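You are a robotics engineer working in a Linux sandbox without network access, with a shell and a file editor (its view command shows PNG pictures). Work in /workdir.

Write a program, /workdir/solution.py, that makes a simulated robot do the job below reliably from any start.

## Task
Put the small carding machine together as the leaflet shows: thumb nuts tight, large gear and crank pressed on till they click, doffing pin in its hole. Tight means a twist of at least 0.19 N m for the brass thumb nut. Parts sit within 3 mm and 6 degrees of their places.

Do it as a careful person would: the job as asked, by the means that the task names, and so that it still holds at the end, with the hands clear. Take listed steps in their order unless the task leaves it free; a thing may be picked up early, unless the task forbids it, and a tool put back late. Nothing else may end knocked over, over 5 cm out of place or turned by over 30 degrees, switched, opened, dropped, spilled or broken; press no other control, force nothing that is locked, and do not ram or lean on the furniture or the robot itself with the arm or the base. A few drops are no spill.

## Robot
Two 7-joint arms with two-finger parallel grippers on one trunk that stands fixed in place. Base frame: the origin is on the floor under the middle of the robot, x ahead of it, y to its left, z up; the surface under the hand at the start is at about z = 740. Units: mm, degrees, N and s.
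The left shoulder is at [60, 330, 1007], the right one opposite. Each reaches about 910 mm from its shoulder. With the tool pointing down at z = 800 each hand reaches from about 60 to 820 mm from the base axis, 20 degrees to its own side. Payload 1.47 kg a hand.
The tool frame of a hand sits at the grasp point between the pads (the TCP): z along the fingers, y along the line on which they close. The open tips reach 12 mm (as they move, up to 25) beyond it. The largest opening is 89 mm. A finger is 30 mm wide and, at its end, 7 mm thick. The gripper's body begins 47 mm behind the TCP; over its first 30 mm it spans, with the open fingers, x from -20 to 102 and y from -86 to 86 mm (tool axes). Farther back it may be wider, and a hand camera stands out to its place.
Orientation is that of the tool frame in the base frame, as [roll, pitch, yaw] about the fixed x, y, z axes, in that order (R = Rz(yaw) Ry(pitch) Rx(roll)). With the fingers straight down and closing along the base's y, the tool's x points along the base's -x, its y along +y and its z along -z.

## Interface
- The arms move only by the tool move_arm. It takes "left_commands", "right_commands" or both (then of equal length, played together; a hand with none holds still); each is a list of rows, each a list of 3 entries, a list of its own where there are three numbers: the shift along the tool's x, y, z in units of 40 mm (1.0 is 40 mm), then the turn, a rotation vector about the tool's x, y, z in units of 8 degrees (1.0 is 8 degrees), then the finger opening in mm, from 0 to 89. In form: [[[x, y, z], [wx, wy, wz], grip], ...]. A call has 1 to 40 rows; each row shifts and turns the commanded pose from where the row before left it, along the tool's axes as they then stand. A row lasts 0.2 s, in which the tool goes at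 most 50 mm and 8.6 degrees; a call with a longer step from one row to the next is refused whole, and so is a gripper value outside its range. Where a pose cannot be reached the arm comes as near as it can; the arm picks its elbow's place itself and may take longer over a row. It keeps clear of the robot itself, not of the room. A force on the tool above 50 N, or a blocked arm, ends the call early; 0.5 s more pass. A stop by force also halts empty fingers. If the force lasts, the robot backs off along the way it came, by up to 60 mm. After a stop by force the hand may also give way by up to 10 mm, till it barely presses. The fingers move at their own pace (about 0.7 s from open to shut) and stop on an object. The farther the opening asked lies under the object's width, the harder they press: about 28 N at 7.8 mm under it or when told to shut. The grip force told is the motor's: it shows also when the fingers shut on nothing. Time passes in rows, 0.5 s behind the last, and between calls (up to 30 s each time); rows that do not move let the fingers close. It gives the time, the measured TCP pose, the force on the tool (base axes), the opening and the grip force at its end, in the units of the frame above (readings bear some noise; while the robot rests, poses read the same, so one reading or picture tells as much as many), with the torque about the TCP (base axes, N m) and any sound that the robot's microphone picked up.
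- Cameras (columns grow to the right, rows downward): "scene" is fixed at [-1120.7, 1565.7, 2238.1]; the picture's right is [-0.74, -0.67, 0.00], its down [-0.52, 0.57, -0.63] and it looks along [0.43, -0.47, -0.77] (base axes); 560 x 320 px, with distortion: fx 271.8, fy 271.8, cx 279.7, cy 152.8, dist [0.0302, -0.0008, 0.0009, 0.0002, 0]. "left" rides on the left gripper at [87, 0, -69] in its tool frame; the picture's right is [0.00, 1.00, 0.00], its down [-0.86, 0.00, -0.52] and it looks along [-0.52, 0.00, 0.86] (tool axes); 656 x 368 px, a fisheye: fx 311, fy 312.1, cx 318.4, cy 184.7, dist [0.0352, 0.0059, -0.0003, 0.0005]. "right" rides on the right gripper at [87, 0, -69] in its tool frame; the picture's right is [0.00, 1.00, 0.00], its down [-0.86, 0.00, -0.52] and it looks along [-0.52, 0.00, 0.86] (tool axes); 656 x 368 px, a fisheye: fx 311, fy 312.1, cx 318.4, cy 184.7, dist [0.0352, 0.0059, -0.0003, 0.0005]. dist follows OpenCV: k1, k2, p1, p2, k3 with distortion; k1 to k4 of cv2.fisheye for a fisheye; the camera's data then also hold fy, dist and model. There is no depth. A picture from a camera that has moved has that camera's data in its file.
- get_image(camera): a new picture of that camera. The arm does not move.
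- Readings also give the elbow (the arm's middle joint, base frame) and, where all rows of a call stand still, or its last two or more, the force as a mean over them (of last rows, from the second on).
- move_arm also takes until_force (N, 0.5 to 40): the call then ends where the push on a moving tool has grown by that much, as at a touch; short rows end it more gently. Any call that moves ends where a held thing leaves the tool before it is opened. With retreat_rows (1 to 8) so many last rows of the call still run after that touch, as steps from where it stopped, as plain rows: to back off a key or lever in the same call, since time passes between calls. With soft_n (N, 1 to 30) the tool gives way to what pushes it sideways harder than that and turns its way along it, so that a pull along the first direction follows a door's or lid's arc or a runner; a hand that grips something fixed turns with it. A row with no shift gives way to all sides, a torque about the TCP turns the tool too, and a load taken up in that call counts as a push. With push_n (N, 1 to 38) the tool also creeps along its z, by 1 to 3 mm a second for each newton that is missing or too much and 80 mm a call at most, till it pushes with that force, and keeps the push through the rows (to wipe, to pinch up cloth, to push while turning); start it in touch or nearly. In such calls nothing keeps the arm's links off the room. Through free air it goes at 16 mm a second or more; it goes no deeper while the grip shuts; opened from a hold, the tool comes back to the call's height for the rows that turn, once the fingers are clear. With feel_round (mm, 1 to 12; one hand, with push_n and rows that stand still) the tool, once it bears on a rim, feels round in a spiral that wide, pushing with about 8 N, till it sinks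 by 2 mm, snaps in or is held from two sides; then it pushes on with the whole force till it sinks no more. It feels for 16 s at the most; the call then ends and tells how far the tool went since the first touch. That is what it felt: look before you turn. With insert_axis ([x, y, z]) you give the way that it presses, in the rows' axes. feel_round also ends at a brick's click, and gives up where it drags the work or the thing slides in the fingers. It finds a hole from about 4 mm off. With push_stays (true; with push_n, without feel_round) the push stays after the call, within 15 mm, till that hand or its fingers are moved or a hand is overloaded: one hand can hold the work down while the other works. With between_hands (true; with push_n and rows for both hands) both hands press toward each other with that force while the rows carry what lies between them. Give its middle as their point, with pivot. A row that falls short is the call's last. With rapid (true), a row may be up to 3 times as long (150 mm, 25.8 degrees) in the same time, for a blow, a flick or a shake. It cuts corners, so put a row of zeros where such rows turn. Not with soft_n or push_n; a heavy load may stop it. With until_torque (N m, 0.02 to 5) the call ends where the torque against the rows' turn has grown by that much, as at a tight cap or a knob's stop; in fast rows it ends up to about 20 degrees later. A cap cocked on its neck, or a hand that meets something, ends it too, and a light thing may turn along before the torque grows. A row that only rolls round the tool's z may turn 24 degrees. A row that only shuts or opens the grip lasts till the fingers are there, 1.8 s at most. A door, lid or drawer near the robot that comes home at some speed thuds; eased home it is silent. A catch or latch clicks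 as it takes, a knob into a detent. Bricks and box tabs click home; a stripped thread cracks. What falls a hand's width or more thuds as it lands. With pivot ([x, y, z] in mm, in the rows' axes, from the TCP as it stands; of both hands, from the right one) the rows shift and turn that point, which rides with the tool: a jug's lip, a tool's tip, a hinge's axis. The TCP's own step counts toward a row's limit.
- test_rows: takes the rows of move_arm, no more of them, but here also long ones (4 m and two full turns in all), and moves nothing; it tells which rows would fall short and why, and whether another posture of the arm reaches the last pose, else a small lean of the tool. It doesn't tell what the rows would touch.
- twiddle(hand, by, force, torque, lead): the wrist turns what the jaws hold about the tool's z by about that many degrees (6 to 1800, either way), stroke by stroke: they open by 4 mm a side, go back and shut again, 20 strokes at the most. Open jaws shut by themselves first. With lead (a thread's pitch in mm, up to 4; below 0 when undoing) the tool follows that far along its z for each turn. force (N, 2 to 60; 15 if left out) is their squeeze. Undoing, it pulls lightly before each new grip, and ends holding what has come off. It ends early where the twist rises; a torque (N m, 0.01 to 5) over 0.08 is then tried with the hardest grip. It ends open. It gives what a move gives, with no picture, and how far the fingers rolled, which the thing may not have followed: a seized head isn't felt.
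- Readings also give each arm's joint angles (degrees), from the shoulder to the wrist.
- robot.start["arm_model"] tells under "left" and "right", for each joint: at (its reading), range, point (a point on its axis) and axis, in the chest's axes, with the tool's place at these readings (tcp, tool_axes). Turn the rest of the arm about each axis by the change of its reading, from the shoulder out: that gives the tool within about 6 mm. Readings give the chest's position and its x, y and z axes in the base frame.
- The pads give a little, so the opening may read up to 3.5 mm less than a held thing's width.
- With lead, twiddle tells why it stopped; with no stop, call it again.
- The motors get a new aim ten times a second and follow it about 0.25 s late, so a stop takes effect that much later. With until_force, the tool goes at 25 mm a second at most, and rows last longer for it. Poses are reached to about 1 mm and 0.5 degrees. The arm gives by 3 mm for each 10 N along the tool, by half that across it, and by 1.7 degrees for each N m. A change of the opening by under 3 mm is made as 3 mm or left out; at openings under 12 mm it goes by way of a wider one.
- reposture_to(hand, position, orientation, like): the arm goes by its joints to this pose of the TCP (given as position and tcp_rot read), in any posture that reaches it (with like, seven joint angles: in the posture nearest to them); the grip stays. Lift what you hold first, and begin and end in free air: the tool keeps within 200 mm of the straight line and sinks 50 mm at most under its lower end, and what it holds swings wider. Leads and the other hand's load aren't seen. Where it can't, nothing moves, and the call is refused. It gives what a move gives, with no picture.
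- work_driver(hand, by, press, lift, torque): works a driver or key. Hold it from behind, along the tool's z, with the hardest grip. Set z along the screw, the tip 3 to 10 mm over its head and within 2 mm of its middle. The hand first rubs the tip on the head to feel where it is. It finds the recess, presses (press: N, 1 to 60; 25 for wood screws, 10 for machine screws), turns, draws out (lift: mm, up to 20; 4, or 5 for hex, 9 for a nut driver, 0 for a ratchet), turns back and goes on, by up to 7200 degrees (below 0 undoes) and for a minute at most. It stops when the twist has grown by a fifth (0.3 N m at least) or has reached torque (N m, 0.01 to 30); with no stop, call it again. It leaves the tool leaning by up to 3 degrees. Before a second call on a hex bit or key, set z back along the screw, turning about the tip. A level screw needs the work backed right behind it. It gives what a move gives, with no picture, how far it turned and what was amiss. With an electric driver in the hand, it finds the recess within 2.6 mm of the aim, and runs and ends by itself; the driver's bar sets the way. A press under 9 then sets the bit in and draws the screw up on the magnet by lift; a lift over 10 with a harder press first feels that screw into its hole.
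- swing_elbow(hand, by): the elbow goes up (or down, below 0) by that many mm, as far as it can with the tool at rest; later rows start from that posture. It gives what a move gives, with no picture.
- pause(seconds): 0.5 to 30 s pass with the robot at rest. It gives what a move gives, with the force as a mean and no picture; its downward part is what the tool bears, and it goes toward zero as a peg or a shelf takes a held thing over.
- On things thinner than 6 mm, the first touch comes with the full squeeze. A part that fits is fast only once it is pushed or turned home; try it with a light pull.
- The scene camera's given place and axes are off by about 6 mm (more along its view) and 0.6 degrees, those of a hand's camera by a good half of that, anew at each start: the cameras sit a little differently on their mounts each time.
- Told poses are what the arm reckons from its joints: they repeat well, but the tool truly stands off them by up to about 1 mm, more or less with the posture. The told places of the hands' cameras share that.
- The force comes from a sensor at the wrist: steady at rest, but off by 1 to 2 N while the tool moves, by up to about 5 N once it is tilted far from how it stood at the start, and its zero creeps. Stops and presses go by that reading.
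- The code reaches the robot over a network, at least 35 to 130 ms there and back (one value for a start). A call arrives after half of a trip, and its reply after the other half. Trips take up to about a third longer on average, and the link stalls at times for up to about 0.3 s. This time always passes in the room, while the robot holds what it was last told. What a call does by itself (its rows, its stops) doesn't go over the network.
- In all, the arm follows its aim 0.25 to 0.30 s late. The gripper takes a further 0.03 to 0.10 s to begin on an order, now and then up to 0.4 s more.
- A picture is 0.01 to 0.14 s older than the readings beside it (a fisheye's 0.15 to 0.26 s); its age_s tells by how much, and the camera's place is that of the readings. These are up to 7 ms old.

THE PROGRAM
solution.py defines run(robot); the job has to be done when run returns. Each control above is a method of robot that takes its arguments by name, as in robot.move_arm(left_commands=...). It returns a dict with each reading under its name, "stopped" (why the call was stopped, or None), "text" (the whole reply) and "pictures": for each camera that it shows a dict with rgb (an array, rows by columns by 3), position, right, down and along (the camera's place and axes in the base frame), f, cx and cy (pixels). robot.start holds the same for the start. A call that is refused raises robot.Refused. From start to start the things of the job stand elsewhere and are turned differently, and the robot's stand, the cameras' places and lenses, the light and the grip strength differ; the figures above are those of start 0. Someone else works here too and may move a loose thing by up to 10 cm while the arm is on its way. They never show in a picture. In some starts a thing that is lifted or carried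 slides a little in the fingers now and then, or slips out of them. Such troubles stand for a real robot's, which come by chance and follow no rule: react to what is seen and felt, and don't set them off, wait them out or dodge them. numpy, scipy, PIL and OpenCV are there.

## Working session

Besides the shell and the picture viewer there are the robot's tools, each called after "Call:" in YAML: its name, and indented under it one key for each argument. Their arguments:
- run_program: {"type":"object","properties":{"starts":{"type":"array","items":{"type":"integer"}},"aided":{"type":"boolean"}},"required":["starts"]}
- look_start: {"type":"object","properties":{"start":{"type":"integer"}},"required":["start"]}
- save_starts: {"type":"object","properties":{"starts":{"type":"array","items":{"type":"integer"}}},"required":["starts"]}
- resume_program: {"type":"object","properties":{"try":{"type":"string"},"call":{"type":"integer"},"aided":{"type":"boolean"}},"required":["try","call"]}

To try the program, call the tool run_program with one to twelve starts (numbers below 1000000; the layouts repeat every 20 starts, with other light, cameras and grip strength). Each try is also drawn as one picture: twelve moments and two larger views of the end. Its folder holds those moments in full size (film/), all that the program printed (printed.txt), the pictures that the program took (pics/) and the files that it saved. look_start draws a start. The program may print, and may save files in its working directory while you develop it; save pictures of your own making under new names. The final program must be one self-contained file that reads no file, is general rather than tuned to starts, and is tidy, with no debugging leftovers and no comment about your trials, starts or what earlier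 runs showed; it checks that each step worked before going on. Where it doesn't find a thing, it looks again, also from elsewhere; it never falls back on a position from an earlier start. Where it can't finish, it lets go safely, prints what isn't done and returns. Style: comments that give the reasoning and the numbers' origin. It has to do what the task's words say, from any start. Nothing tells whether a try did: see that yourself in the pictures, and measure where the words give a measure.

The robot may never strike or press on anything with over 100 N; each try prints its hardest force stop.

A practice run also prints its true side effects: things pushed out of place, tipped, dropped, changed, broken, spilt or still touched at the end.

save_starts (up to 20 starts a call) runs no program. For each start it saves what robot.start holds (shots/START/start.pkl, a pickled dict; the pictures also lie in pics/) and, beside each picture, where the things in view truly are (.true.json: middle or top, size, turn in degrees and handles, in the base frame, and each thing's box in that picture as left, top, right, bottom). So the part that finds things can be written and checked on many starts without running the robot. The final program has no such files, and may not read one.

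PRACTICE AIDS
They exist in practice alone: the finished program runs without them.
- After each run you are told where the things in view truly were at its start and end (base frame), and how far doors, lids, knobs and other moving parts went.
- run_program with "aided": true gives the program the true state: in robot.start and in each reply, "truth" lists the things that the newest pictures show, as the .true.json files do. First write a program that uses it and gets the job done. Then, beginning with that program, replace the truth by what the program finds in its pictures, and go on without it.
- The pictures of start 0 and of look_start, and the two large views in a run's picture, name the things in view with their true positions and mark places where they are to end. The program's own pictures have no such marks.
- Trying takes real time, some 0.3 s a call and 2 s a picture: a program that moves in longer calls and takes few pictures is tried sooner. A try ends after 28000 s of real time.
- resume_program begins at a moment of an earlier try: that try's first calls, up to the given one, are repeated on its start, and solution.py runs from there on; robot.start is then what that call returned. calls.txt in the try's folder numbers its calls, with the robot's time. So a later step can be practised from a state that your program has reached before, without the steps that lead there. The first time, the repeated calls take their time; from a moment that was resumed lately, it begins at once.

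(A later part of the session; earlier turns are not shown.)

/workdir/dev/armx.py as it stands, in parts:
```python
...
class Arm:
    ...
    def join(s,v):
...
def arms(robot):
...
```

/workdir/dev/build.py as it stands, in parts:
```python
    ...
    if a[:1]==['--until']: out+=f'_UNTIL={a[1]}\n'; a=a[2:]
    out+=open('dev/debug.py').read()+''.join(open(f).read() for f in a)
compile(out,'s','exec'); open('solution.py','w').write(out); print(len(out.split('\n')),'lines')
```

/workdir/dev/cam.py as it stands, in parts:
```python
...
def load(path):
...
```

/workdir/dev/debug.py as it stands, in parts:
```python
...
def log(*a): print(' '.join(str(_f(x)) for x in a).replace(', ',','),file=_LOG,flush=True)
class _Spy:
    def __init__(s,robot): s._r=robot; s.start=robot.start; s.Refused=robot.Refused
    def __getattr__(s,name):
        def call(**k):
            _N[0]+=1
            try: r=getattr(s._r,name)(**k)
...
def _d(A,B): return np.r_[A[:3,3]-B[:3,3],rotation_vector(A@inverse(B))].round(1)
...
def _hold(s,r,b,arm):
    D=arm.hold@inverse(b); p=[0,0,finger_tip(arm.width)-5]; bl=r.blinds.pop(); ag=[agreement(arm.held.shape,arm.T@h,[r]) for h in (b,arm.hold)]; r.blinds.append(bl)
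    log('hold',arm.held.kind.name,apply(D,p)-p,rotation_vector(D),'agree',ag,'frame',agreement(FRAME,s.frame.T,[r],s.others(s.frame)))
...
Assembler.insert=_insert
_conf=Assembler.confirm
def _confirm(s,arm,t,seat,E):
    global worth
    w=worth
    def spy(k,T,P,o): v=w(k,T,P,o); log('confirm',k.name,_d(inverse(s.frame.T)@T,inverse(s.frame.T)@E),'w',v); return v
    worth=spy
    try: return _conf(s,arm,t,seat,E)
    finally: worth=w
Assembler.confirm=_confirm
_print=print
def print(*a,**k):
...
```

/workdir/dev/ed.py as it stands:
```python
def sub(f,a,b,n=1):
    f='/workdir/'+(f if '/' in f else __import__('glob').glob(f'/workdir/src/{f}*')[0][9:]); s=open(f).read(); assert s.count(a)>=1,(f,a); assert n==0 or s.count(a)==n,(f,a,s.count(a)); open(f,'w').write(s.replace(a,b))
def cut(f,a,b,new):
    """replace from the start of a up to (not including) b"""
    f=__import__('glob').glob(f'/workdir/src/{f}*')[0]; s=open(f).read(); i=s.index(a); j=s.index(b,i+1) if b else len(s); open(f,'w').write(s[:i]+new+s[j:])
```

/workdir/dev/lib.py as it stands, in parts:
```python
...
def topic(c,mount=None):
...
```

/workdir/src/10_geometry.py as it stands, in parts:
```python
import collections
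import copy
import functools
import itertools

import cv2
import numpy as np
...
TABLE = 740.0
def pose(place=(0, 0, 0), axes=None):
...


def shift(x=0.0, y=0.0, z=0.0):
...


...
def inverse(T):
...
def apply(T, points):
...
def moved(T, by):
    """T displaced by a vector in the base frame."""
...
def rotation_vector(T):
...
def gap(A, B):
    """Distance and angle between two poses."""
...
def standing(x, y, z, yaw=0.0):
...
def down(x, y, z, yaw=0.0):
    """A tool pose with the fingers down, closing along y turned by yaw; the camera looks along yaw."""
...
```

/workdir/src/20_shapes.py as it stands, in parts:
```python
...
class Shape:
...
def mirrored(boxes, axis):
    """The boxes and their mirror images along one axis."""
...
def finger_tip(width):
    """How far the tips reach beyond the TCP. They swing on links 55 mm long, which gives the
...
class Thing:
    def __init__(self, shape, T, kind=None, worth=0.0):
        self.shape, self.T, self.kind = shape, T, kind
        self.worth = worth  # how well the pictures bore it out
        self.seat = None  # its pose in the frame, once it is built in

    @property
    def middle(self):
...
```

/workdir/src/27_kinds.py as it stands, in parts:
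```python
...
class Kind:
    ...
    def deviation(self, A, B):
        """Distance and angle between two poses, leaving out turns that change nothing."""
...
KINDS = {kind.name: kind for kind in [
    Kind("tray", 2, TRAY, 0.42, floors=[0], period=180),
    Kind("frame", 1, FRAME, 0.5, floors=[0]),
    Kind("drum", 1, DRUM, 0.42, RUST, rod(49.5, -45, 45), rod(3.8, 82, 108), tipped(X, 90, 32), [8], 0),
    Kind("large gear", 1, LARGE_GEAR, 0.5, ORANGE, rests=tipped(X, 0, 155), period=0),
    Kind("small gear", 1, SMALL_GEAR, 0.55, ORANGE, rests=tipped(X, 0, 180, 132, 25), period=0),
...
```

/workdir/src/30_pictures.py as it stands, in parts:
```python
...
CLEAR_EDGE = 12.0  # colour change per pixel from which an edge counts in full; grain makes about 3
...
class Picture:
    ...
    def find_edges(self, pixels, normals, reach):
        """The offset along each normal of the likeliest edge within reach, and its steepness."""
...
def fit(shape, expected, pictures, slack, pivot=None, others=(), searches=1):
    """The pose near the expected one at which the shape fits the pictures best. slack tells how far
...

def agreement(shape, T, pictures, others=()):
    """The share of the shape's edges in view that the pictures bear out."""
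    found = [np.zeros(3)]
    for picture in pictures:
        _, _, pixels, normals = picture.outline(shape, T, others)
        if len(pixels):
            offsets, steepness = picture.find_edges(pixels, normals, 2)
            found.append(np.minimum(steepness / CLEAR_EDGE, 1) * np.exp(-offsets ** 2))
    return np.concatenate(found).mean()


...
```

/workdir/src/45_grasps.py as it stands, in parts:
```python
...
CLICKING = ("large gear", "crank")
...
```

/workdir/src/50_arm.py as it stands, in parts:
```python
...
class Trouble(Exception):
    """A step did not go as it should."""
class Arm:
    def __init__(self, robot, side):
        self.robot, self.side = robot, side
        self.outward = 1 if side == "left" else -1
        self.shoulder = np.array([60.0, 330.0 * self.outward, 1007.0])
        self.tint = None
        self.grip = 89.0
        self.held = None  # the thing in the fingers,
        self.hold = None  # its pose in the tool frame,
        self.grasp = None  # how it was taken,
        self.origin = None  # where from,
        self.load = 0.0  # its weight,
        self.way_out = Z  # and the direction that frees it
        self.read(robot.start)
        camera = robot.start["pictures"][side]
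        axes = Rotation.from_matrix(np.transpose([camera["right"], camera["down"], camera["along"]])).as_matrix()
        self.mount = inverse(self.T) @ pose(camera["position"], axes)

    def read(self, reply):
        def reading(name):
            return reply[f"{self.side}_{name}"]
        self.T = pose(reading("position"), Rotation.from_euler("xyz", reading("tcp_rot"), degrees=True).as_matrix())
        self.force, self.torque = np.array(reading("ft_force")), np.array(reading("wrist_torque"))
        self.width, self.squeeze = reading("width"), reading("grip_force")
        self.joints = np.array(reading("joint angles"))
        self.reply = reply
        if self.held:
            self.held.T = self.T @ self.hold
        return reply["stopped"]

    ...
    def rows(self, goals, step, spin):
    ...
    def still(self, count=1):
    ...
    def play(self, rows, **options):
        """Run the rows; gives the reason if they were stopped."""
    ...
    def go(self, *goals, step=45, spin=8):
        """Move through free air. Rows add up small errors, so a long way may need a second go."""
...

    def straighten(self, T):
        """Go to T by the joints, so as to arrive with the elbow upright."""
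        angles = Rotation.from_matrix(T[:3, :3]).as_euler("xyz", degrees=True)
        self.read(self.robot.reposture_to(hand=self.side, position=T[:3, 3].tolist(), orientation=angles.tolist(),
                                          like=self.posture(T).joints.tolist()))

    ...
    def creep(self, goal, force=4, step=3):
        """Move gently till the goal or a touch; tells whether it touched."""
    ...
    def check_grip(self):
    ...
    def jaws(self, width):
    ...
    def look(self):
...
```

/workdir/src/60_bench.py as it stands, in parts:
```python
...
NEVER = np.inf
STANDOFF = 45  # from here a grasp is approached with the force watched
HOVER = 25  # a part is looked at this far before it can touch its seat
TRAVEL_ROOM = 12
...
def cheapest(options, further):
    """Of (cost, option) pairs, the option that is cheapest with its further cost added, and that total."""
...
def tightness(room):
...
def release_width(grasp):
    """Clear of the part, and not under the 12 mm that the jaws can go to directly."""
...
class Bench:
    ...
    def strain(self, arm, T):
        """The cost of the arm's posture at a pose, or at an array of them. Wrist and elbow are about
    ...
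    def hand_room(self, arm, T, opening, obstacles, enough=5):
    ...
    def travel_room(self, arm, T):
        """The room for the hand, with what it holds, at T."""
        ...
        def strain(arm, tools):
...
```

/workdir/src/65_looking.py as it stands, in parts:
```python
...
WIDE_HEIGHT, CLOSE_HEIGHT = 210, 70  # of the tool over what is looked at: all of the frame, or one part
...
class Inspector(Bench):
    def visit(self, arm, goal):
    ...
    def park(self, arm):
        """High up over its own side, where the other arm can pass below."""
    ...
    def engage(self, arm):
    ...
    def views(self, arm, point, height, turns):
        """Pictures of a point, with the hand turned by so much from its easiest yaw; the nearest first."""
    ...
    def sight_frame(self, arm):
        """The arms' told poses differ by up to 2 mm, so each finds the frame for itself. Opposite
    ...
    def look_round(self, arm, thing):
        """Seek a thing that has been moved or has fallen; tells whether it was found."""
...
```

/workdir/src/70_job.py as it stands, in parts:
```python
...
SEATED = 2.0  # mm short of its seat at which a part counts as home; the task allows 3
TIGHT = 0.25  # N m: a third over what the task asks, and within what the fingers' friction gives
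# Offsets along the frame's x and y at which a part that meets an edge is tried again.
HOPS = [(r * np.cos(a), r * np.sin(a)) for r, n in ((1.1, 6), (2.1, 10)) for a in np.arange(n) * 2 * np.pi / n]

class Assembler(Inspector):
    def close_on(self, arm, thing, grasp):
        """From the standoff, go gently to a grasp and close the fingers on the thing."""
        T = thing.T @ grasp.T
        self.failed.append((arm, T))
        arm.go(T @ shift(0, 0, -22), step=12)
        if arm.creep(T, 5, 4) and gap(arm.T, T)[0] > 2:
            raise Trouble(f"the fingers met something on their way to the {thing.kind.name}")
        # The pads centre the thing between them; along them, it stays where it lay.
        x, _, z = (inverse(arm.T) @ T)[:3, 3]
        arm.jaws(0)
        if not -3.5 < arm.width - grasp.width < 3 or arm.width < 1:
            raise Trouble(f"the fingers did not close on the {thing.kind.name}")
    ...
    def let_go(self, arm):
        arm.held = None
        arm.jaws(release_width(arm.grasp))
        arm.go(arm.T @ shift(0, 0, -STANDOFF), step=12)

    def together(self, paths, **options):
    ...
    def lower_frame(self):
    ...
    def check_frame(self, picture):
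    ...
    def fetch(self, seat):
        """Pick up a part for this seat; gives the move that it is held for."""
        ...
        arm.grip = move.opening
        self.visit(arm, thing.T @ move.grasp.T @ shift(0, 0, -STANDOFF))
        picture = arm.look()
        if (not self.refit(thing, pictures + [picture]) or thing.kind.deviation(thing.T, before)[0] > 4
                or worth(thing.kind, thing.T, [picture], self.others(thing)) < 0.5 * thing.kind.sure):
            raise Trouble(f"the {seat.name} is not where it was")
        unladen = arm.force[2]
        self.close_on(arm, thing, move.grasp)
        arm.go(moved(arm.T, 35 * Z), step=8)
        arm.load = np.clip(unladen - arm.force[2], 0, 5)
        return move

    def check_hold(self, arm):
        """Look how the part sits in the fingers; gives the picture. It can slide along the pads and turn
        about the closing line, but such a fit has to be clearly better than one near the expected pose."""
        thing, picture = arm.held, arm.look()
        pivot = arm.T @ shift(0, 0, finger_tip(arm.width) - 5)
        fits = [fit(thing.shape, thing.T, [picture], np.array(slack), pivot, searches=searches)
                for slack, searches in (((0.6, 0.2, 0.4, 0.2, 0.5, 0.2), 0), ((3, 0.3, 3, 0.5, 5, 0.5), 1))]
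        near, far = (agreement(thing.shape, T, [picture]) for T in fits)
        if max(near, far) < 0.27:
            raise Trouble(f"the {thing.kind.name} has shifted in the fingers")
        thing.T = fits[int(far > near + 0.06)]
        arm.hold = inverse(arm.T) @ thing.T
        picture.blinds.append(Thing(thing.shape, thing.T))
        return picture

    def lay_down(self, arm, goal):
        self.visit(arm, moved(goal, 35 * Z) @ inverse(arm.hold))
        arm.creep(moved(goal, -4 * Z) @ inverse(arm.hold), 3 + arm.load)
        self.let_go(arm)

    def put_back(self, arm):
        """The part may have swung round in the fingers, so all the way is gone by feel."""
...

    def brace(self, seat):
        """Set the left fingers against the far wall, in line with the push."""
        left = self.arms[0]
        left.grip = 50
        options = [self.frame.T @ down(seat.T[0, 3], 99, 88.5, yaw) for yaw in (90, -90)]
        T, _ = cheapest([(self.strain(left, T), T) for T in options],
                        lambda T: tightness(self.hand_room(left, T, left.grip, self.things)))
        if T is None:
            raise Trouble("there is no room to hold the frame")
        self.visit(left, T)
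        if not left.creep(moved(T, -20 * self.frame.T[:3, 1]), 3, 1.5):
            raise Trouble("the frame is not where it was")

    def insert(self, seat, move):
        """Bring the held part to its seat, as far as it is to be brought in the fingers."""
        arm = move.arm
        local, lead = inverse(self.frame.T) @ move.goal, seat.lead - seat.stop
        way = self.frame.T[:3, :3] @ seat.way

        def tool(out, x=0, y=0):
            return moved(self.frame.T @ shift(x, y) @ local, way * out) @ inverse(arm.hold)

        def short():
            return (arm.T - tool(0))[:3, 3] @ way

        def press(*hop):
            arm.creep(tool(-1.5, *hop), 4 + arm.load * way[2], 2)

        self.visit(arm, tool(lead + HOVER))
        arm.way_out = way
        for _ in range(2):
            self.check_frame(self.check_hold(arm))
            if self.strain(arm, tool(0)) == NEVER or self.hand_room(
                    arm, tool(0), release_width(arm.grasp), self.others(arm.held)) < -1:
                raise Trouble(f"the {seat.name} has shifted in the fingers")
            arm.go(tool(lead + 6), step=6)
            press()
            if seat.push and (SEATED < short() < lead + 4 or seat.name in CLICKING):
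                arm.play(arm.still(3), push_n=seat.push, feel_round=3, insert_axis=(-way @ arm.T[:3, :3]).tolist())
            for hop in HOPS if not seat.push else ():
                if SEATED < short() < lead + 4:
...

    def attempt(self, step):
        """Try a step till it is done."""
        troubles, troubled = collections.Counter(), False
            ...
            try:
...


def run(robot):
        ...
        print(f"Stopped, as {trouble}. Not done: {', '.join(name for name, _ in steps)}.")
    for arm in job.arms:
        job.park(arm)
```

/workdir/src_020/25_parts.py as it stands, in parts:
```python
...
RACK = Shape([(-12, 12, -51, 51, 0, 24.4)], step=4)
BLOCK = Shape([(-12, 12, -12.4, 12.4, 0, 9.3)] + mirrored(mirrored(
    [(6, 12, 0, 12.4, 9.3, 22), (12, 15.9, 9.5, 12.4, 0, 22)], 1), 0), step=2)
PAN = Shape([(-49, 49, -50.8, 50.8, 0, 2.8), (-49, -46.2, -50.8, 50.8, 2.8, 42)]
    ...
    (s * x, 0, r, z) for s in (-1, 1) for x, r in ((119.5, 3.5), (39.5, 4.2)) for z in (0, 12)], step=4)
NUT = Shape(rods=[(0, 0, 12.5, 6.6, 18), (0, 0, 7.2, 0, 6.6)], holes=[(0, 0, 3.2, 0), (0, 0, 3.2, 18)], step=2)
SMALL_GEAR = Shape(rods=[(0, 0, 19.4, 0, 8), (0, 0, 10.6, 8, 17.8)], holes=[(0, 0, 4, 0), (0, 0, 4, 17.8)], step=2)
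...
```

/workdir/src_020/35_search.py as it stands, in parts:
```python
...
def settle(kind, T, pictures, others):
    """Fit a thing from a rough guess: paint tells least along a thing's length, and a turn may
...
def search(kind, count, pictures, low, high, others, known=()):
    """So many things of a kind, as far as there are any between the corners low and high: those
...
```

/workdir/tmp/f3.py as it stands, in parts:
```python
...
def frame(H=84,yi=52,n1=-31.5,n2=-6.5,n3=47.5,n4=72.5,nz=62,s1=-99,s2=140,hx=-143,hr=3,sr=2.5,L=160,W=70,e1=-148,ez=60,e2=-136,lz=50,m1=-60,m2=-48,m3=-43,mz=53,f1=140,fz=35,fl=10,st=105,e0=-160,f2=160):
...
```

View /workdir/tmp/a.png

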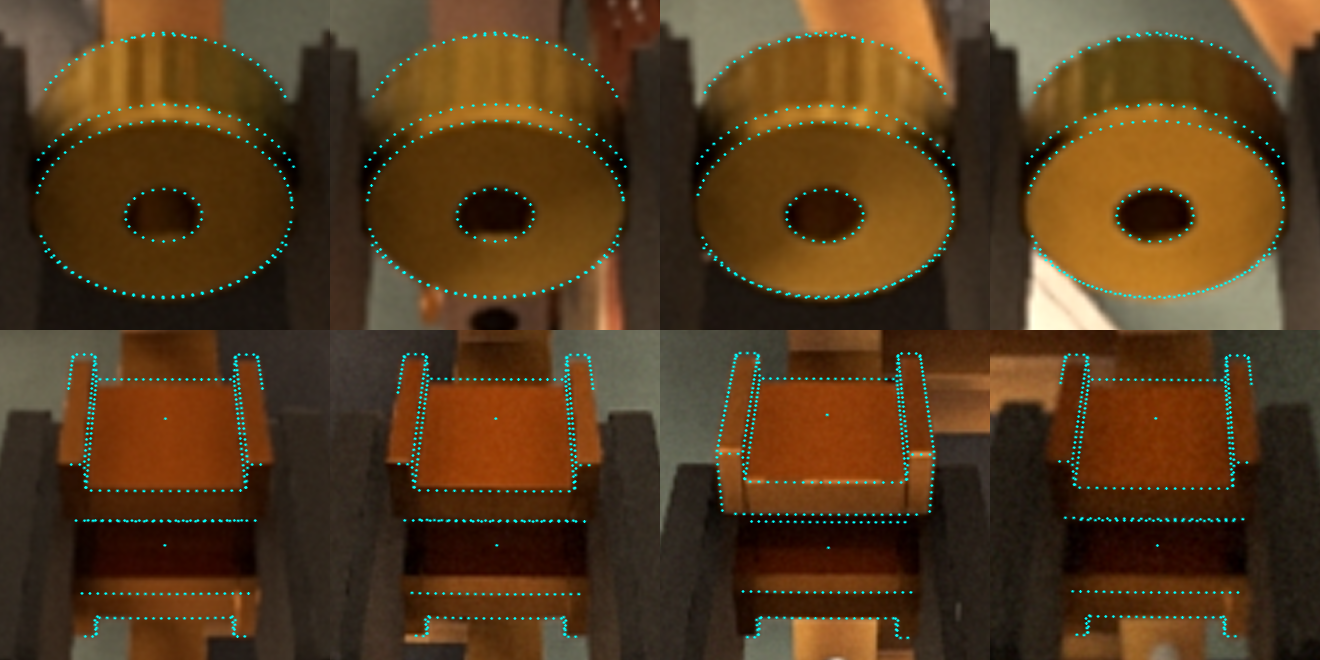

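```bash
cd /workdir && python3 - <<'EOF'
exec(open('dev/ed.py').read())
sub('25',"NUT = Shape(rods=[(0, 0, 12.5, 6.6, 18), (0, 0, 7.2, 0, 6.6)], holes=[(0, 0, 3.2, 0), (0, 0, 3.2, 18)], step=2)",
"NUT = Shape(rods=[(0, 0, 13, 7.2, 17.2), (0, 0, 12, 17.2, 18.2), (0, 0, 7.2, 0, 7.2)],\n            holes=[(0, 0, 3.6, 0), (0, 0, 3.6, 18.2)], step=2)")
sub('25',"""BLOCK = Shape([(-12, 12, -12.4, 12.4, 0, 9.3)] + mirrored(mirrored(
    [(6, 12, 0, 12.4, 9.3, 22), (12, 15.9, 9.5, 12.4, 0, 22)], 1), 0), step=2)""","""BLOCK = Shape([(-11.8, 11.8, -12.4, 12.4, 0, 9.3)] + mirrored(mirrored(
    [(6, 11.8, 0, 12.4, 9.3, 22), (11.8, 15.8, 9.5, 12.4, 0, 22)], 1), 0), step=2)""")
sub('30','''def agreement(shape, T, pictures, others=()):
    """The share of the shape's edges in view that the pictures bear out."""''','''def agreement(shape, T, pictures, others=(), within=1):
    """The share of the shape's edges in view that the pictures bear out, within so many pixels."""''')
sub('30',"""picture.find_edges(pixels, normals, 2)
            found.append(np.minimum(steepness / CLEAR_EDGE, 1) * np.exp(-offsets ** 2))""","""picture.find_edges(pixels, normals, 2 * within)
            found.append(np.minimum(steepness / CLEAR_EDGE, 1) * np.exp(-(offsets / within) ** 2))""")
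EOF
cat > tmp/hd2.py <<'EOF'
exec(open('/workdir/dev/lib.py').read())
H=pickle.load(open('tmp/holds.pkl','rb'))
SL=[((0.5,.2,.4,.2,.4,.2),0),((.5,.2,.4,.2,6,.2),1),((3,.3,3,.2,.5,.2),1),((3,.3,3,.3,5,.3),1)]
seen=collections.Counter()
for r,k,c in H:
    n,T,_=c['things'][c['held']]; p=topic(c); sh=KINDS[n].shape; seen[n]+=1
    if seen[n]>5: continue
    if n=='nut': T=T@shift(0,0,.5)
    piv=p.tool@shift(0,0,finger_tip(c['width'])-5); out=[]
    for sl,se in SL:
        U=fit(sh,T,[p],np.array(sl),piv,searches=se); D=inverse(piv)@U@inverse(T)@piv
        out.append(f'[{D[0,3]:4.1f} {D[2,3]:4.1f} {rotation_vector(D)[1]:4.1f}] {agreement(sh,U,[p]):.2f} {agreement(sh,U,[p],within=2):.2f}')
    print(r[-2:],f'{k:3d} {n[:6]:6s}',' | '.join(out))
EOF
python3 tmp/hd2.py
```

```text
80  27 block  [-0.4 -0.2 -0.0] 0.53 0.68 | [-0.9 -0.2 -0.9] 0.54 0.73 | [-1.5  0.4 -0.5] 0.55 0.73 | [-0.8 -0.9 -2.1] 0.54 0.74
80  33 block  [-0.1  0.1 -0.3] 0.50 0.68 | [-0.2  0.2 -1.0] 0.55 0.73 | [-1.1  1.0 -0.7] 0.53 0.71 | [-1.4  1.3 -1.3] 0.58 0.75
80  39 block  [-0.2 -0.1 -0.2] 0.52 0.71 | [-0.3  0.0 -0.6] 0.53 0.72 | [-0.8  0.5 -0.5] 0.53 0.71 | [-1.1  0.8 -0.9] 0.57 0.74
80  55 block  [-0.3  0.0 -0.3] 0.52 0.71 | [-0.5  0.1 -1.0] 0.55 0.73 | [-1.3  0.9 -0.6] 0.57 0.74 | [-1.4  1.0 -1.0] 0.58 0.74
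80  61 pan    [ 0.6 -0.2 -0.0] 0.66 0.79 | [ 0.8 -0.3 -0.1] 0.71 0.80 | [ 1.0 -0.6 -0.0] 0.71 0.80 | [ 0.9 -0.7  0.0] 0.71 0.80
80  69 drum   [-0.0 -0.1  0.0] 0.22 0.34 | [-0.3 -0.1 -3.7] 0.47 0.58 | [ 3.2  0.5 -0.0] 0.42 0.56 | [-1.3 -0.9 -4.3] 0.54 0.67
80  70 drum   [-0.0 -0.0 -0.0] 0.22 0.34 | [ 0.1 -0.0  4.2] 0.18 0.28 | [ 0.5  1.5 -0.0] 0.24 0.33 | [-1.9 -0.8 -2.2] 0.20 0.32
80  76 drum   [-0.1 -0.0 -0.0] 0.40 0.57 | [-0.8 -0.2 -0.1] 0.47 0.67 | [-0.9 -0.3 -0.3] 0.52 0.68 | [-0.4  1.0  0.7] 0.54 0.68
80  82 roller [ 0.2  0.0 -0.1] 0.27 0.43 | [-0.2 -0.1 -4.9] 0.38 0.54 | [ 3.2 -0.8 -0.1] 0.34 0.47 | [-2.3  0.3 -6.2] 0.46 0.61
80  90 rail   [-0.3 -0.2 -0.2] 0.72 0.88 | [-0.5 -0.1 -0.9] 0.76 0.88 | [-0.4 -0.2 -0.4] 0.75 0.88 | [-0.5 -0.0 -0.9] 0.76 0.88
80  96 rail   [-0.1  0.0 -0.1] 0.70 0.84 | [-0.1  0.2 -1.1] 0.74 0.85 | [-0.3  0.4 -0.3] 0.74 0.85 | [-0.3  0.5 -1.1] 0.74 0.85
80 102 nut    [ 0.0 -0.3 -0.2] 0.70 0.81 | [-0.1 -0.2 -0.7] 0.70 0.81 | [ 0.4 -0.7 -0.1] 0.70 0.81 | [ 0.4 -0.6 -0.3] 0.70 0.81
80 108 nut    [ 0.1 -0.0 -0.1] 0.66 0.78 | [ 0.1 -0.0 -0.2] 0.66 0.78 | [ 0.2 -0.2 -0.0] 0.67 0.78 | [ 0.2 -0.1 -0.0] 0.66 0.78
80 114 nut    [ 0.3 -0.2 -0.2] 0.74 0.84 | [ 0.2 -0.1 -0.7] 0.74 0.84 | [ 0.8 -0.7 -0.1] 0.75 0.84 | [ 0.7 -0.6 -0.3] 0.75 0.84
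80 120 nut    [-0.1 -0.3 -0.2] 0.74 0.83 | [-0.3 -0.3 -0.7] 0.75 0.83 | [ 0.2 -0.7 -0.2] 0.75 0.83 | [ 0.0 -0.5 -0.5] 0.75 0.83
80 128 small  [ 0.0 -0.2 -0.1] 0.49 0.63 | [-0.0 -0.1 -0.6] 0.50 0.62 | [ 0.5 -0.7  0.0] 0.51 0.64 | [ 0.6 -0.9  0.4] 0.52 0.65
80 136 large  [ 0.3 -0.4 -0.0] 0.59 0.72 | [ 0.3 -0.4 -0.0] 0.60 0.72 | [ 0.4 -0.4 -0.0] 0.59 0.72 | [ 0.4 -0.4 -0.0] 0.60 0.72
83  27 block  [ 0.0  0.2 -0.3] 0.53 0.72 | [-0.3 -0.2 -3.4] 0.57 0.75 | [-0.6  0.8 -0.7] 0.56 0.73 | [-1.6  1.7 -1.7] 0.62 0.79
83  61 pan    [ 0.0 -0.1  0.2] 0.68 0.79 | [ 0.0 -0.1  0.3] 0.69 0.79 | [ 0.1 -0.2  0.2] 0.68 0.79 | [ 0.1 -0.3  0.3] 0.69 0.79
83  69 drum   [-0.3  0.2 -0.1] 0.43 0.61 | [-0.8 -0.1 -0.6] 0.54 0.68 | [-1.2  0.9  0.2] 0.53 0.65 | [-1.6 -0.1 -0.6] 0.57 0.71
94  51 pan    [-0.4  0.3 -0.0] 0.64 0.77 | [-0.5  0.3  0.1] 0.65 0.76 | [-0.6  0.6  0.0] 0.66 0.77 | [-0.6  0.9 -0.1] 0.66 0.77
94  59 drum   [-0.1  0.0  0.1] 0.43 0.60 | [ 0.0 -0.2  0.1] 0.47 0.63 | [-0.6 -1.1 -0.3] 0.57 0.74 | [-0.7 -1.1 -0.4] 0.56 0.73
94  65 roller [-0.2 -0.2  0.2] 0.29 0.42 | [-0.5 -0.1 -3.2] 0.44 0.63 | [ 0.3  2.6 -0.3] 0.43 0.56 | [-1.0  0.2 -3.5] 0.48 0.63
94  89 rail   [-0.4 -0.5 -0.4] 0.63 0.81 | [-0.5 -0.5 -0.8] 0.66 0.82 | [-0.4 -1.0 -0.5] 0.68 0.83 | [-0.4 -0.9 -0.6] 0.68 0.83
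94  95 rail   [-0.0 -0.4 -0.4] 0.62 0.80 | [-0.1 -0.3 -0.5] 0.61 0.79 | [ 0.3 -0.9 -0.2] 0.65 0.82 | [ 0.3 -1.0 -0.2] 0.65 0.82
94 101 nut    [-0.4 -0.5 -0.1] 0.65 0.79 | [-0.6 -0.5 -0.9] 0.69 0.80 | [ 0.0 -1.1 -0.2] 0.68 0.80 | [-0.2 -1.0 -0.6] 0.70 0.81
94 130 small  [ 0.2 -0.1 -0.1] 0.47 0.62 | [ 0.3  0.0 -1.1] 0.49 0.61 | [ 1.1 -0.9  0.0] 0.49 0.63 | [ 1.0 -0.9 -0.0] 0.50 0.62
94 138 large  [ 0.4 -0.5  0.0] 0.51 0.70 | [ 0.8 -0.6 -0.3] 0.61 0.73 | [ 0.8 -0.7 -0.2] 0.61 0.73 | [ 0.8 -0.7 -0.2] 0.61 0.73
```

```bash
cd /workdir && cp -r src src_021 && python3 - <<'EOF'
exec(open('dev/ed.py').read())
# --- arm
sub('50',"""        self.way_out = Z  # and the direction that frees it
""","""        self.way_out = Z  # and the direction that frees it
        self.snapped = False  # whether it has been heard to click home
""")
sub('50',"""        self.reply = reply
""","""        self.snapped |= bool(re.search("heard.*(snap|click)", reply.get("text", "")))
""")
sub('10',"import itertools\n","import itertools\nimport re\n")
sub('50',"""    def straighten(self, T):""","""    def back_off(self, by):
        \"\"\"After a push the arm's aim lies some way beyond its pose, so the first go may fall short.\"\"\"
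        goal = moved(self.T, by)
        self.play(self.rows([goal], 12, 8))
        if gap(self.T, goal)[0] > 2:
            self.go(goal, step=12)

    def straighten(self, T):""")
sub('20',"""        self.seat = None  # its pose in the frame, once it is built in
""","""        self.seat = None  # its pose in the frame, once it is built in
        self.fast = False  # whether it is tightened or clicked home, as far as it needs that
""")
# --- job
cut('70','# Offsets along the frame','class Assembler','''# Offsets along the frame's x and y at which a part that meets an edge is tried again: across the
# walls while it is still high, and all round once it is low enough for its grooves or studs.
LOW = 14
HIGH_HOPS = np.array([(0, y) for y in (1.5, -1.5, 3, -3, 4.5, -4.5)])
LOW_HOPS = np.array([(r * np.cos(a), r * np.sin(a)) for r, n in ((1.1, 6), (2.1, 10)) for a in np.arange(n) * 2 * np.pi / n])


''')
sub('70',"""class Assembler(Inspector):
""","""class Assembler(Inspector):
    placed = None  # the part that is in its seat but not yet checked, and the move that brought it
    bracing = False

""")
sub('70',"""        arm.jaws(release_width(arm.grasp))
        arm.go(arm.T @ shift(0, 0, -STANDOFF), step=12)
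""","""        arm.jaws(release_width(arm.grasp))
        arm.back_off(-STANDOFF * arm.T[:3, 2])
""")
sub('70',"""        arm.go(moved(arm.T, 35 * Z), step=8)
        arm.load = np.clip(unladen - arm.force[2], 0, 5)
""","""        if arm.creep(moved(arm.T, 35 * Z), 15, 5):
            arm.check_grip()
            raise Trouble(f"the {seat.name} is stuck")
        arm.load, arm.snapped = np.clip(unladen - arm.force[2], 0, 5), False
""")
cut('70','    def check_hold','    def lay_down','''    def check_hold(self, arm):
        """Look how the part sits in the fingers; gives the picture. It can turn about the closing line and
        slide along the pads as well, but the more a fit has of that, the more clearly better it has to be."""
        thing, picture = arm.held, arm.look()
        pivot = arm.T @ shift(0, 0, finger_tip(arm.width) - 5)
        fits = [fit(thing.shape, thing.T, [picture], np.array([slide, 0.2, slide, 0.2, swivel, 0.2]), pivot,
                    searches=int(swivel > 1)) for slide, swivel in ((0.5, 0.4), (0.5, 6), (3, 5))]
        scores = [agreement(thing.shape, T, [picture], within=2) for T in fits]
        if max(scores) < 0.42:
            raise Trouble(f"the {thing.kind.name} has shifted in the fingers")
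        thing.T = fits[np.argmax(np.subtract(scores, (0, 0.06, 0.12)))]
        arm.hold = inverse(arm.T) @ thing.T
        picture.blinds.append(Thing(thing.shape, thing.T))
        return picture

''')
cut('70','    def brace','    def attempt','''    def brace(self, seat):
        """Set the left fingers against the far wall, in line with the push."""
        left = self.arms[0]
        left.grip = 50
        options = [self.frame.T @ down(seat.T[0, 3], 99, 88.5, yaw) for yaw in (90, -90)]
        T, _ = cheapest([(self.strain(left, T), T) for T in options],
                        lambda T: tightness(self.hand_room(left, T, left.grip, self.things)))
        if T is None:
            raise Trouble("there is no room to hold the frame")
        self.visit(left, T)
        self.bracing = True
        if not left.creep(moved(T, -20 * self.frame.T[:3, 1]), 3, 1.5):
            raise Trouble("the frame is not where it was")

    def unbrace(self):
        """The left arm gives under the push, so the frame may have slid by some mm."""
        self.bracing, self.frame_known_to = False, None
        self.arms[0].back_off(14 * self.frame.T[:3, 1])
        self.park(self.arms[0])

    def feel_in(self, arm, seat):
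        way = self.frame.T[:3, :3] @ seat.way
        arm.play(arm.still(3), push_n=seat.push, feel_round=3, insert_axis=(-way @ arm.T[:3, :3]).tolist())

    def insert(self, seat, move):
        """Bring the held part to its seat, as far as it is to be brought in the fingers."""
        arm = move.arm
        local, lead = inverse(self.frame.T) @ move.goal, seat.lead - seat.stop
        way = self.frame.T[:3, :3] @ seat.way
        home = CLICK_TRAVEL if seat.name in CLICKING else SEATED

        def tool(out, x=0, y=0):
            return moved(self.frame.T @ shift(x, y) @ local, way * out) @ inverse(arm.hold)

        def short():
            return (arm.T - tool(0))[:3, 3] @ way

        def press(*hop):
            """Till a part is low, nothing should take its weight."""
            if short() < LOW + 6 or not arm.creep(tool(LOW - 2, *hop), 3.5, 2):
                arm.creep(tool(-1.5, *hop), 4 + arm.load * way[2], 2)

        def hop_about(hops, low, high):
            """Gives the hop that was tried last, if any."""
            last = np.zeros(2)
            for hop in hops:
                if low < short() < high:
                    arm.go(tool(short() + 3, *hop), step=1.5)
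                    press(*hop)
                    last = hop
            return last

        self.visit(arm, tool(lead + HOVER))
        arm.way_out = way
        for _ in range(2):
            self.check_frame(self.check_hold(arm))
            if self.strain(arm, tool(0)) == NEVER or self.hand_room(
                    arm, tool(0), release_width(arm.grasp), self.others(arm.held)) < -1:
                raise Trouble(f"the {seat.name} has shifted in the fingers")
            arm.go(tool(lead + 6), step=6)
            press()
            if not seat.push:
                hop_about(LOW_HOPS + hop_about(HIGH_HOPS, LOW, lead + 4), SEATED, min(LOW, lead + 4))
            elif SEATED < short() < lead + 4 or seat.name in CLICKING:
                self.feel_in(arm, seat)
            arm.check_grip()
            if short() <= home:
                arm.held.seat, self.placed = pose(-seat.way * seat.stop) @ local, (arm.held, move)
                return
            arm.back_off(way * (lead + HOVER - short()))
        raise Trouble(f"the {seat.name} did not go in")

    def tighten(self, arm):
        """The thread's pitch is 1 mm, a nut takes some six turns, and a call's 20 strokes make over two."""
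        arm.held = None
        for _ in range(4):
            stopped = arm.read(arm.robot.twiddle(hand=arm.side, by=1800, lead=1.0, torque=TIGHT))
            arm.grip = arm.width
            if stopped:
                break
        arm.back_off(-STANDOFF * arm.T[:3, 2])
        return "torque asked" in (stopped or "")

    def press_home(self, arm, thing):
        """The pads' friction may not carry the whole push, so press on the hub's end with the shut fingers.
        A push fit takes up to 35 N."""
        axis, face = thing.T[:3, 2], apply(thing.T, (0, 0, thing.shape.holes[:, 3].max()))
        arm.jaws(0)
        edge = apply(arm.T, (15 * np.sign(-axis @ arm.T[:3, 0]), 0, finger_tip(0)))
        T = moved(arm.T, face - edge)
        arm.go(moved(T, 10 * axis), step=6)
        arm.creep(moved(T, -15 * axis), 4, 2)
        arm.play(arm.still(8), push_n=38)
        if not arm.snapped:
            arm.back_off(10 * axis)
            arm.creep(moved(arm.T, -45 * axis), 40, 1.5)
        arm.back_off(45 * axis)

    def fasten(self, seat):
        """Finish with the part that the fingers hold in its seat."""
        thing, (arm, *_) = self.placed
        if seat.name == "nut":
            thing.fast = self.tighten(arm)
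            return
        self.let_go(arm)
        if seat.name in CLICKING and not arm.snapped:
            self.press_home(arm, thing)
        thing.fast = arm.snapped or seat.name not in CLICKING
        if self.bracing:
            self.unbrace()

    def take_hold_again(self, seat):
        thing, move = self.placed
        if seat.way[1]:
            self.brace(seat)
        move.arm.grip = release_width(move.grasp) + 2
        self.visit(move.arm, thing.T @ move.grasp.T @ shift(0, 0, -STANDOFF))
        self.close_on(move.arm, thing, move.grasp)
        if seat.push:
            self.feel_in(move.arm, seat)

    def inspect(self, seat):
        """Look at the placed part; tells whether it is home and fast. One that is not even on its way
        there is a loose thing again."""
        thing, (arm, *_) = self.placed
        self.sight_frame(arm)
        kind, others = thing.kind, self.others(thing)
        thing.T = expected = self.frame.T @ thing.seat
        pictures = self.views(arm, thing.middle, CLOSE_HEIGHT + 0.5 * kind.shape.radius + 20, (-35, 35))
        near = fit(kind.shape, expected, pictures, np.array([0.7, 0.7, 0.5, 0.5, 0.5, 0.5]), others=others, searches=0)
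        far = settle(kind, expected, pictures, others)
        worths = [worth(kind, T, pictures, others) for T in (near, far)]
        seen = max(worths) > 0.15
        if seen and (worths[1] < worths[0] + 0.08 or np.less(kind.deviation(far, expected), (3, 6)).all()):
            self.placed = None if thing.fast else self.placed
            return thing.fast
        way = self.frame.T[:3, :3] @ seat.way
        out = np.clip((apply(far, kind.shape.middle) - thing.middle) @ way, 0, seat.lead)
        if seen and seat.push and np.less(kind.deviation(far, moved(expected, out * way)), (2.5, 8)).all():
            thing.T = moved(expected, out * way)
            return False
        thing.T, thing.seat, self.placed = far, None, None
        raise Trouble(f"the {seat.name} does not sit right")

    def build(self, seat):
        """One try at a step; tells whether it is done."""
        if self.placed is None:
            move = self.fetch(seat)
            if not move.final:
                self.lay_down(move.arm, move.goal)
                return False
            if seat.way[1]:
                self.brace(seat)
            self.insert(seat, move)
        elif self.inspect(seat):
            return True
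        else:
            self.take_hold_again(seat)
        self.fasten(seat)
        return self.inspect(seat)

    def recover(self):
        """Put back what the hands still hold, draw them clear, and look for what has slipped out."""
        self.frame_known_to, slipped = None, []
        if self.bracing:
            self.unbrace()
        for arm in self.arms:
            if arm.held and (arm.empty or arm.held.seat is not None):
                slipped += [(arm, arm.held)] * (arm.held is not self.frame and arm.held.seat is None)
                arm.held = None
        if any(arm.held is self.frame for arm in self.arms):
            self.lower_frame()
        for arm in self.arms:
            if arm.held:
                self.put_back(arm)
            elif self.travel_room(arm, arm.T) < TRAVEL_ROOM:
                arm.jaws(max(arm.grip, arm.width + 6, 12))
                arm.creep(arm.T @ shift(0, 0, -STANDOFF), 10, 5)
        for arm, thing in slipped:
            thing.T = standing(*thing.middle[:2], TABLE) @ thing.kind.rests[0]
            self.engage(arm)
            if not self.look_round(arm, thing):
                self.things.remove(thing)

''')
sub('70',"TIGHT = 0.25","CLICK_TRAVEL = 6  # the same for a part that is yet to be pressed over its catch\nTIGHT = 0.25")
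cut('70',"""    for arm in job.arms:
        job.park(arm)""",None,'''    with contextlib.suppress(Trouble, robot.Refused):
        job.recover()
    for arm in job.arms:
        with contextlib.suppress(Trouble, robot.Refused):
            job.park(arm)
''')
sub('10',"import collections\n","import collections\nimport contextlib\n")
s=open('dev/debug.py').read()
s=s.replace("""_conf=Assembler.confirm
def _confirm(s,arm,t,seat,E):
    global worth
    w=worth
    def spy(k,T,P,o): v=w(k,T,P,o); log('confirm',k.name,_d(inverse(s.frame.T)@T,inverse(s.frame.T)@E),'w',v); return v
    worth=spy
    try: return _conf(s,arm,t,seat,E)
    finally: worth=w
Assembler.confirm=_confirm""","""_conf=Assembler.inspect
def _confirm(s,seat):
    global worth
    w=worth; t=s.placed[0]
    def spy(k,T,P,o):
        v=w(k,T,P,o)
        if k is t.kind: log('confirm',k.name,_d(inverse(s.frame.T)@T,t.seat),'w',v)
        return v
    worth=spy
    try: return _conf(s,seat)
    finally: worth=w
Assembler.inspect=_confirm""")
s=s.replace("ag=[agreement(arm.held.shape,arm.T@h,[r]) for h","ag=[agreement(arm.held.shape,arm.T@h,[r],within=2) for h")
open('dev/debug.py','w').write(s)
EOF
grep -n 'reply' src/*.py | grep -v 'def read' ; grep -n heard runs/0*/log.txt | sed 's/.*heard/heard/' | sort | uniq -c; python3 dev/build.py --from 021_start80 507; cat tmp/g.py | head -40; cat dev/par.sh
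```

```text
src/50_arm.py:40:            return reply[f"{self.side}_{name}"]
src/50_arm.py:45:        self.snapped |= bool(re.search("heard.*(snap|click)", reply.get("text", "")))
src/50_arm.py:48:        return reply["stopped"]
src/70_job.py:45:        reply = self.robot.move_arm(**rows, **options)
src/70_job.py:47:            arm.read(reply)
src/70_job.py:48:        return reply["stopped"]
      2 heard: snap
      2 heard: snap STOP 3 (right hand): it sank and bears again,or is held from two sides; the commanded pose is now the measured one
      1 heard: thud STOP 9 (left hand): the held thing left the tool; the commanded pose is now the measured one
2046 lines
exec(open('dev/lib.py').read())
import time
for i in map(int,sys.argv[1:]):
    L,R,th=calibrated(i); out=[]; t0=time.time()
    known=[Thing(t.shape,t.T,KINDS[t.name]) for t in (th[0],th[-2],th[-1])]
    for name,k in list(KINDS.items())[2:]:
        right=name in('drum','roller','crank','large gear','small gear')
        tray=th[-1] if right else th[-2]; P=(R if right else L)
        lo,hi=tray.T[:2,3]-260,tray.T[:2,3]+260; t1=time.time()
        C=search(k,k.count,P,lo,hi,known); known+=C[:k.count]
        ts=[t for t in th if t.name==name]
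        def mark(c):
            if len(ts)<k.count: return ''
            d=min((k.deviation(c.T,t.T) for t in ts),key=lambda d:d[0])
            return '' if d[0]<3 and (d[1]<8 or d[0]<3 and any(t.tilt>8 for t in ts)) else f'!{d[0]:.0f}/{d[1]:.0f}'
        out.append(f'{name[:3]} '+','.join(f'{100*c.worth:.0f}'+mark(c) for c in C[:k.count])+(f'({time.time()-t1:.0f}s)' if i==0 else ''))
    pickle.dump([(t.kind.name,t.T) for t in known],open(f'tmp/found{i}.pkl','wb'))
    print(i,' '.join(out),round(time.time()-t0),flush=True)
#!/bin/bash
# par.sh script : runs it on the 20 layouts, two at a time
export OMP_NUM_THREADS=1 OPENBLAS_NUM_THREADS=1
python3 $1 0 1 2 3 4 5 6 7 8 9 > tmp/o1 2>&1 & python3 $1 10 11 12 13 14 15 16 17 18 19 > tmp/o2 2>&1; wait; cat tmp/o1 tmp/o2
```

```bash
cd /workdir
(dev/par.sh tmp/g.py > tmp/g.out 2>&1 &)
```

```text
(no output)
```

Call:
resume_program:
  try: "021_start80"
  call: 507

```text
start 80: the program crashed; ended at 1535 s after 0 calls; force stops 0; side effects: none; picture: runs/022_start80/film.png
truly, at the start (base frame, mm): carder frame middle [530.0, -68.0, 792.0], turned -17.0 degrees; bronze bearing block middle [461.0, 321.0, 757.0], turned -90.0 degrees; bronze bearing block middle [416.0, 260.0, 757.0], turned -90.0 degrees; bronze bearing block middle [406.0, 320.0, 757.0], turned -90.0 degrees; bronze bearing block middle [362.0, 215.0, 757.0], turned -90.0 degrees; white feed pan middle [601.0, 245.0, 767.0], turned -90.0 degrees; small toothed roller middle [541.0, -279.0, 767.0], turned -80.0 degrees; large toothed drum middle [555.0, -404.0, 800.0], turned -80.0 degrees; dark cap rail middle [521.0, 420.0, 759.0], turned 0.0 degrees; black brush post middle [481.0, 281.0, 795.0], turned -90.0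 degrees; dark cap rail middle [521.0, 376.0, 759.0], turned 0.0 degrees; black brush post middle [482.0, 245.0, 795.0], turned -90.0 degrees; small orange gear middle [431.0, -433.0, 755.0], turned 179.0 degrees; small packing brush middle [578.0, 330.0, 760.0], turned -90.0 degrees; red doffing pin middle [483.0, 207.0, 805.0], turned -90.0 degrees; brass thumb nut middle [353.0, 417.0, 755.0], turned -90.0 degrees
truly, at the end (base frame, mm): carder frame middle [489.0, 63.0, 792.0], turned 0.0 degrees; bronze bearing block middle [549.0, 2.0, 813.0], turned 180.0 degrees; bronze bearing block middle [471.0, 124.0, 813.0], turned 180.0 degrees; bronze bearing block middle [549.0, 124.0, 813.0], turned 180.0 degrees; bronze bearing block middle [470.0, 2.0, 813.0], turned 0.0 degrees; white feed pan middle [393.0, 63.0, 811.0], turned 0.0 degrees; small toothed roller middle [471.0, 56.0, 818.0], turned 0.0 degrees; large toothed drum middle [549.0, 48.0, 818.0], turned 0.0 degrees; dark cap rail middle [510.0, 1.0, 830.0], turned 0.0 degrees; black brush post middle [481.0, 281.0, 795.0], turned -90.0 degrees; dark cap rail middle [509.0, 123.0, 830.0], turned 0.0 degrees; black brush post middle [482.0, 245.0, 795.0], turned -90.0 degrees; small orange gear middle [548.0, -21.0, 818.0], turned 180.0 degrees; small packing brush middle [578.0, 330.0, 760.0], turned -90.0 degrees; red doffing pin middle [483.0, 207.0, 805.0], turned -90.0 degrees; brass thumb nut middle [629.0, 1.0, 845.0], turned 49.0 degrees
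Traceback (most recent call last):
  File "solution.py", line 2035, in run
    robot=_Spy(robot); job=Assembler(robot); _JOB.append(job)
                           ~~~~~~~~~^^^^^^^
  File "solution.py", line 1132, in __init__
    self.robot, self.arms = robot, [Arm(robot, "left"), Arm(robot, "right")]
                                    ~~~^^^^^^^^^^^^^^^
  File "solution.py", line 950, in __init__
    camera = robot.start["pictures"][side]
             ~~~~~~~~~~~~~~~~~~~~~~~^^^^^^
KeyError: 'left'
```

```bash
cd /workdir && python3 - <<'EOF'
exec(open('dev/ed.py').read())
sub('dev/debug.py',"""    def __init__(s,robot): s._r=robot; s.start=robot.start; s.Refused=robot.Refused
""","""    def __init__(s,robot):
        s._r=robot; s.start=robot.start; s.Refused=robot.Refused
        if _STATE: s.start=dict(robot.pause(seconds=0.5)); _N[0]+=1; s.start['pictures']={k:dict(right=X,down=Y,along=Z,position=X) for k in('left','right')}
""")
EOF
python3 dev/build.py --from 021_start80 507; cat tmp/g.out
```

```text
2048 lines
0 dru 49!4/0(1s) lar 70(1s) sma 64(1s) rol 41(2s) cra 62(1s) pan 60(1s) bru 63(1s) rai 58,57(3s) rac 54(0s) pin 44(1s) pos 49,47(1s) nut 66,63,57,52(7s) blo 63,55,54,48(15s) 34
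1 dru 43 lar 71 sma 59 rol 39 cra 52 pan 67 bru 67 rai 63,61 rac 57 pin 50 pos 58,53 nut 70,70,62,58 blo 69,56,56,53 11
2 dru 46!3/1 lar 69 sma 65 rol 41 cra 63 pan 65 bru 62 rai 61,55 rac 58 pin 44 pos 57,56 nut 68,67,63,57 blo 67,60,57,57 20
3 dru 47!3/0 lar 69 sma 67!3/1 rol 43 cra 38 pan 54 bru 57 rai 56!3/2,55 rac 49 pin 43 pos 50,43 nut 64,58,54,51 blo 52,52,52,48 47
4 dru 42 lar 59 sma 58 rol 38 cra 57 pan 65 bru 71 rai 60,60 rac 56 pin 48 pos 56,52 nut 66,66,59,58 blo 57,57,54,51 12
5 dru 44!3/1 lar 73 sma 66 rol 43 cra 57 pan 67 bru 66 rai 65,62 rac 55 pin 47 pos 56,53 nut 67,65,63,57 blo 58,56,54,53 17
6 dru 46!4/0 lar 25 sma 65 rol 42 cra 56 pan 69 bru 64 rai 63,62 rac 56 pin 50 pos 57,54 nut 71,68,67,62 blo 64,60,58,57 13
7 dru 46 lar 60 sma 62 rol 41 cra 59 pan 60 bru 64 rai 61,59 rac 52 pin 43 pos 51,50 nut 68,66,60,50 blo 61,59,57,54 21
8 dru 46 lar 73 sma 72 rol 46 cra 65 pan 70 bru 61 rai 61,61 rac 51 pin 48 pos 53,50 nut 69,65,63,53 blo 62,62,56,53 17
9 dru 42 lar 64 sma 63 rol 43 cra 57 pan 67 bru 62 rai 63,62 rac 59 pin 48 pos 61,60 nut 73,63,63,62 blo 67,61,60,60 10
10 dru 39 lar 73 sma 67 rol 42 cra 54 pan 67 bru 67 rai 66!3/3,60 rac 55 pin 48 pos 54,49 nut 65,60,55,54 blo 63,53,58!2/180,47 35
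11 dru 41!3/1 lar 73 sma 69 rol 41 cra 61 pan 72 bru 65 rai 68,62 rac 58 pin 47 pos 55,54 nut 64,60,58,56 blo 64,58,58,55 20
12 dru 44 lar 70 sma 66 rol 41 cra 62 pan 70 bru 62 rai 61,59 rac 55 pin 47 pos 59,53 nut 66,65,63,57 blo 64,58,56,56 19
13 dru 42 lar 69 sma 71 rol 40 cra 61 pan 69 bru 63 rai 59,58 rac 57 pin 47 pos 56,54 nut 64,57,65,56 blo 62,56,55,53 23
14 dru 43 lar 71 sma 64 rol 44 cra 63 pan 61 bru 60 rai 55,54 rac 57 pin 45 pos 50,48 nut 66,61,57,53 blo 62,56,53,53 17
15 dru 45 lar 67 sma 66 rol 42 cra 58 pan 69 bru 67 rai 64,62 rac 59 pin 49 pos 58,55 nut 72,66,64,63 blo 65,58,58,57 11
16 dru 46 lar 69 sma 69 rol 42 cra 64 pan 70 bru 67 rai 62,62 rac 55 pin 50 pos 55,53 nut 64,57,55,63 blo 64,58,55,58!3/179 22
17 dru 44 lar 71 sma 66 rol 44 cra 65 pan 64 bru 66 rai 67,64 rac 61 pin 48 pos 55,53 nut 69,68,66,57 blo 65,58,58,56 17
18 dru 45 lar 64 sma 61 rol 46 cra 57 pan 67 bru 69 rai 64,62 rac 56 pin 47 pos 53,52 nut 67,57,56,56 blo 61,57,54,54 18
19 dru 43 lar  sma 50 rol 42 cra 31 pan 72 bru 66 rai 67,64 rac 59 pin 49 pos 59,56 nut 64,63,61,59 blo 65,64,58,55 23
```

Call:
resume_program:
  try: "021_start80"
  call: 507

```text
start 80: the program ran to its end; ended at 1939 s after 188 calls; force stops 0; side effects: none; picture: runs/023_start80/film.png
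truly, at the start (base frame, mm): carder frame middle [530.0, -68.0, 792.0], turned -17.0 degrees; bronze bearing block middle [461.0, 321.0, 757.0], turned -90.0 degrees; bronze bearing block middle [416.0, 260.0, 757.0], turned -90.0 degrees; bronze bearing block middle [406.0, 320.0, 757.0], turned -90.0 degrees; bronze bearing block middle [362.0, 215.0, 757.0], turned -90.0 degrees; white feed pan middle [601.0, 245.0, 767.0], turned -90.0 degrees; small toothed roller middle [541.0, -279.0, 767.0], turned -80.0 degrees; large toothed drum middle [555.0, -404.0, 800.0], turned -80.0 degrees; dark cap rail middle [521.0, 420.0, 759.0], turned 0.0 degrees; black brush post middle [481.0, 281.0, 795.0], turned -90.0 degrees; dark cap rail middle [521.0, 376.0, 759.0], turned 0.0 degrees; black brush post middle [482.0, 245.0, 795.0], turned -90.0 degrees; small orange gear middle [431.0, -433.0, 755.0], turned 179.0 degrees; small packing brush middle [578.0, 330.0, 760.0], turned -90.0 degrees; red doffing pin middle [483.0, 207.0, 805.0], turned -90.0 degrees; brass thumb nut middle [353.0, 417.0, 755.0], turned -90.0 degrees
truly, at the end (base frame, mm): carder frame middle [490.0, 71.0, 792.0], turned 1.0 degrees; bronze bearing block middle [552.0, 11.0, 813.0], turned -179.0 degrees; bronze bearing block middle [470.0, 132.0, 813.0], turned -179.0 degrees; bronze bearing block middle [472.0, 10.0, 813.0], turned 1.0 degrees; white feed pan middle [394.0, 69.0, 811.0], turned 1.0 degrees; small toothed roller middle [471.0, 64.0, 818.0], turned 0.0 degrees; large toothed drum middle [551.0, 58.0, 818.0], turned 1.0 degrees; dark cap rail middle [512.0, 10.0, 830.0], turned 1.0 degrees; black brush post middle [548.0, 133.0, 861.0], turned -89.0 degrees;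 dark cap rail middle [509.0, 132.0, 830.0], turned 1.0 degrees; black brush post middle [552.0, 11.0, 861.0], turned -77.0 degrees; small orange gear middle [552.0, -11.0, 818.0], turned -179.0 degrees; small packing brush middle [549.0, 72.0, 887.0], turned -178.0 degrees; red doffing pin middle [346.0, 130.0, 828.0], turned -89.0 degrees; brass thumb nut middle [631.0, 12.0, 845.0], turned 51.0 degrees; brass thumb nut middle [629.0, 134.0, 845.0], turned -101.0 degrees
#522 Trying again, as the right arm did not get through: stopped in row 11 (right hand): the held thing left the tool; the commanded pose is now the measur
#694 done 21
```

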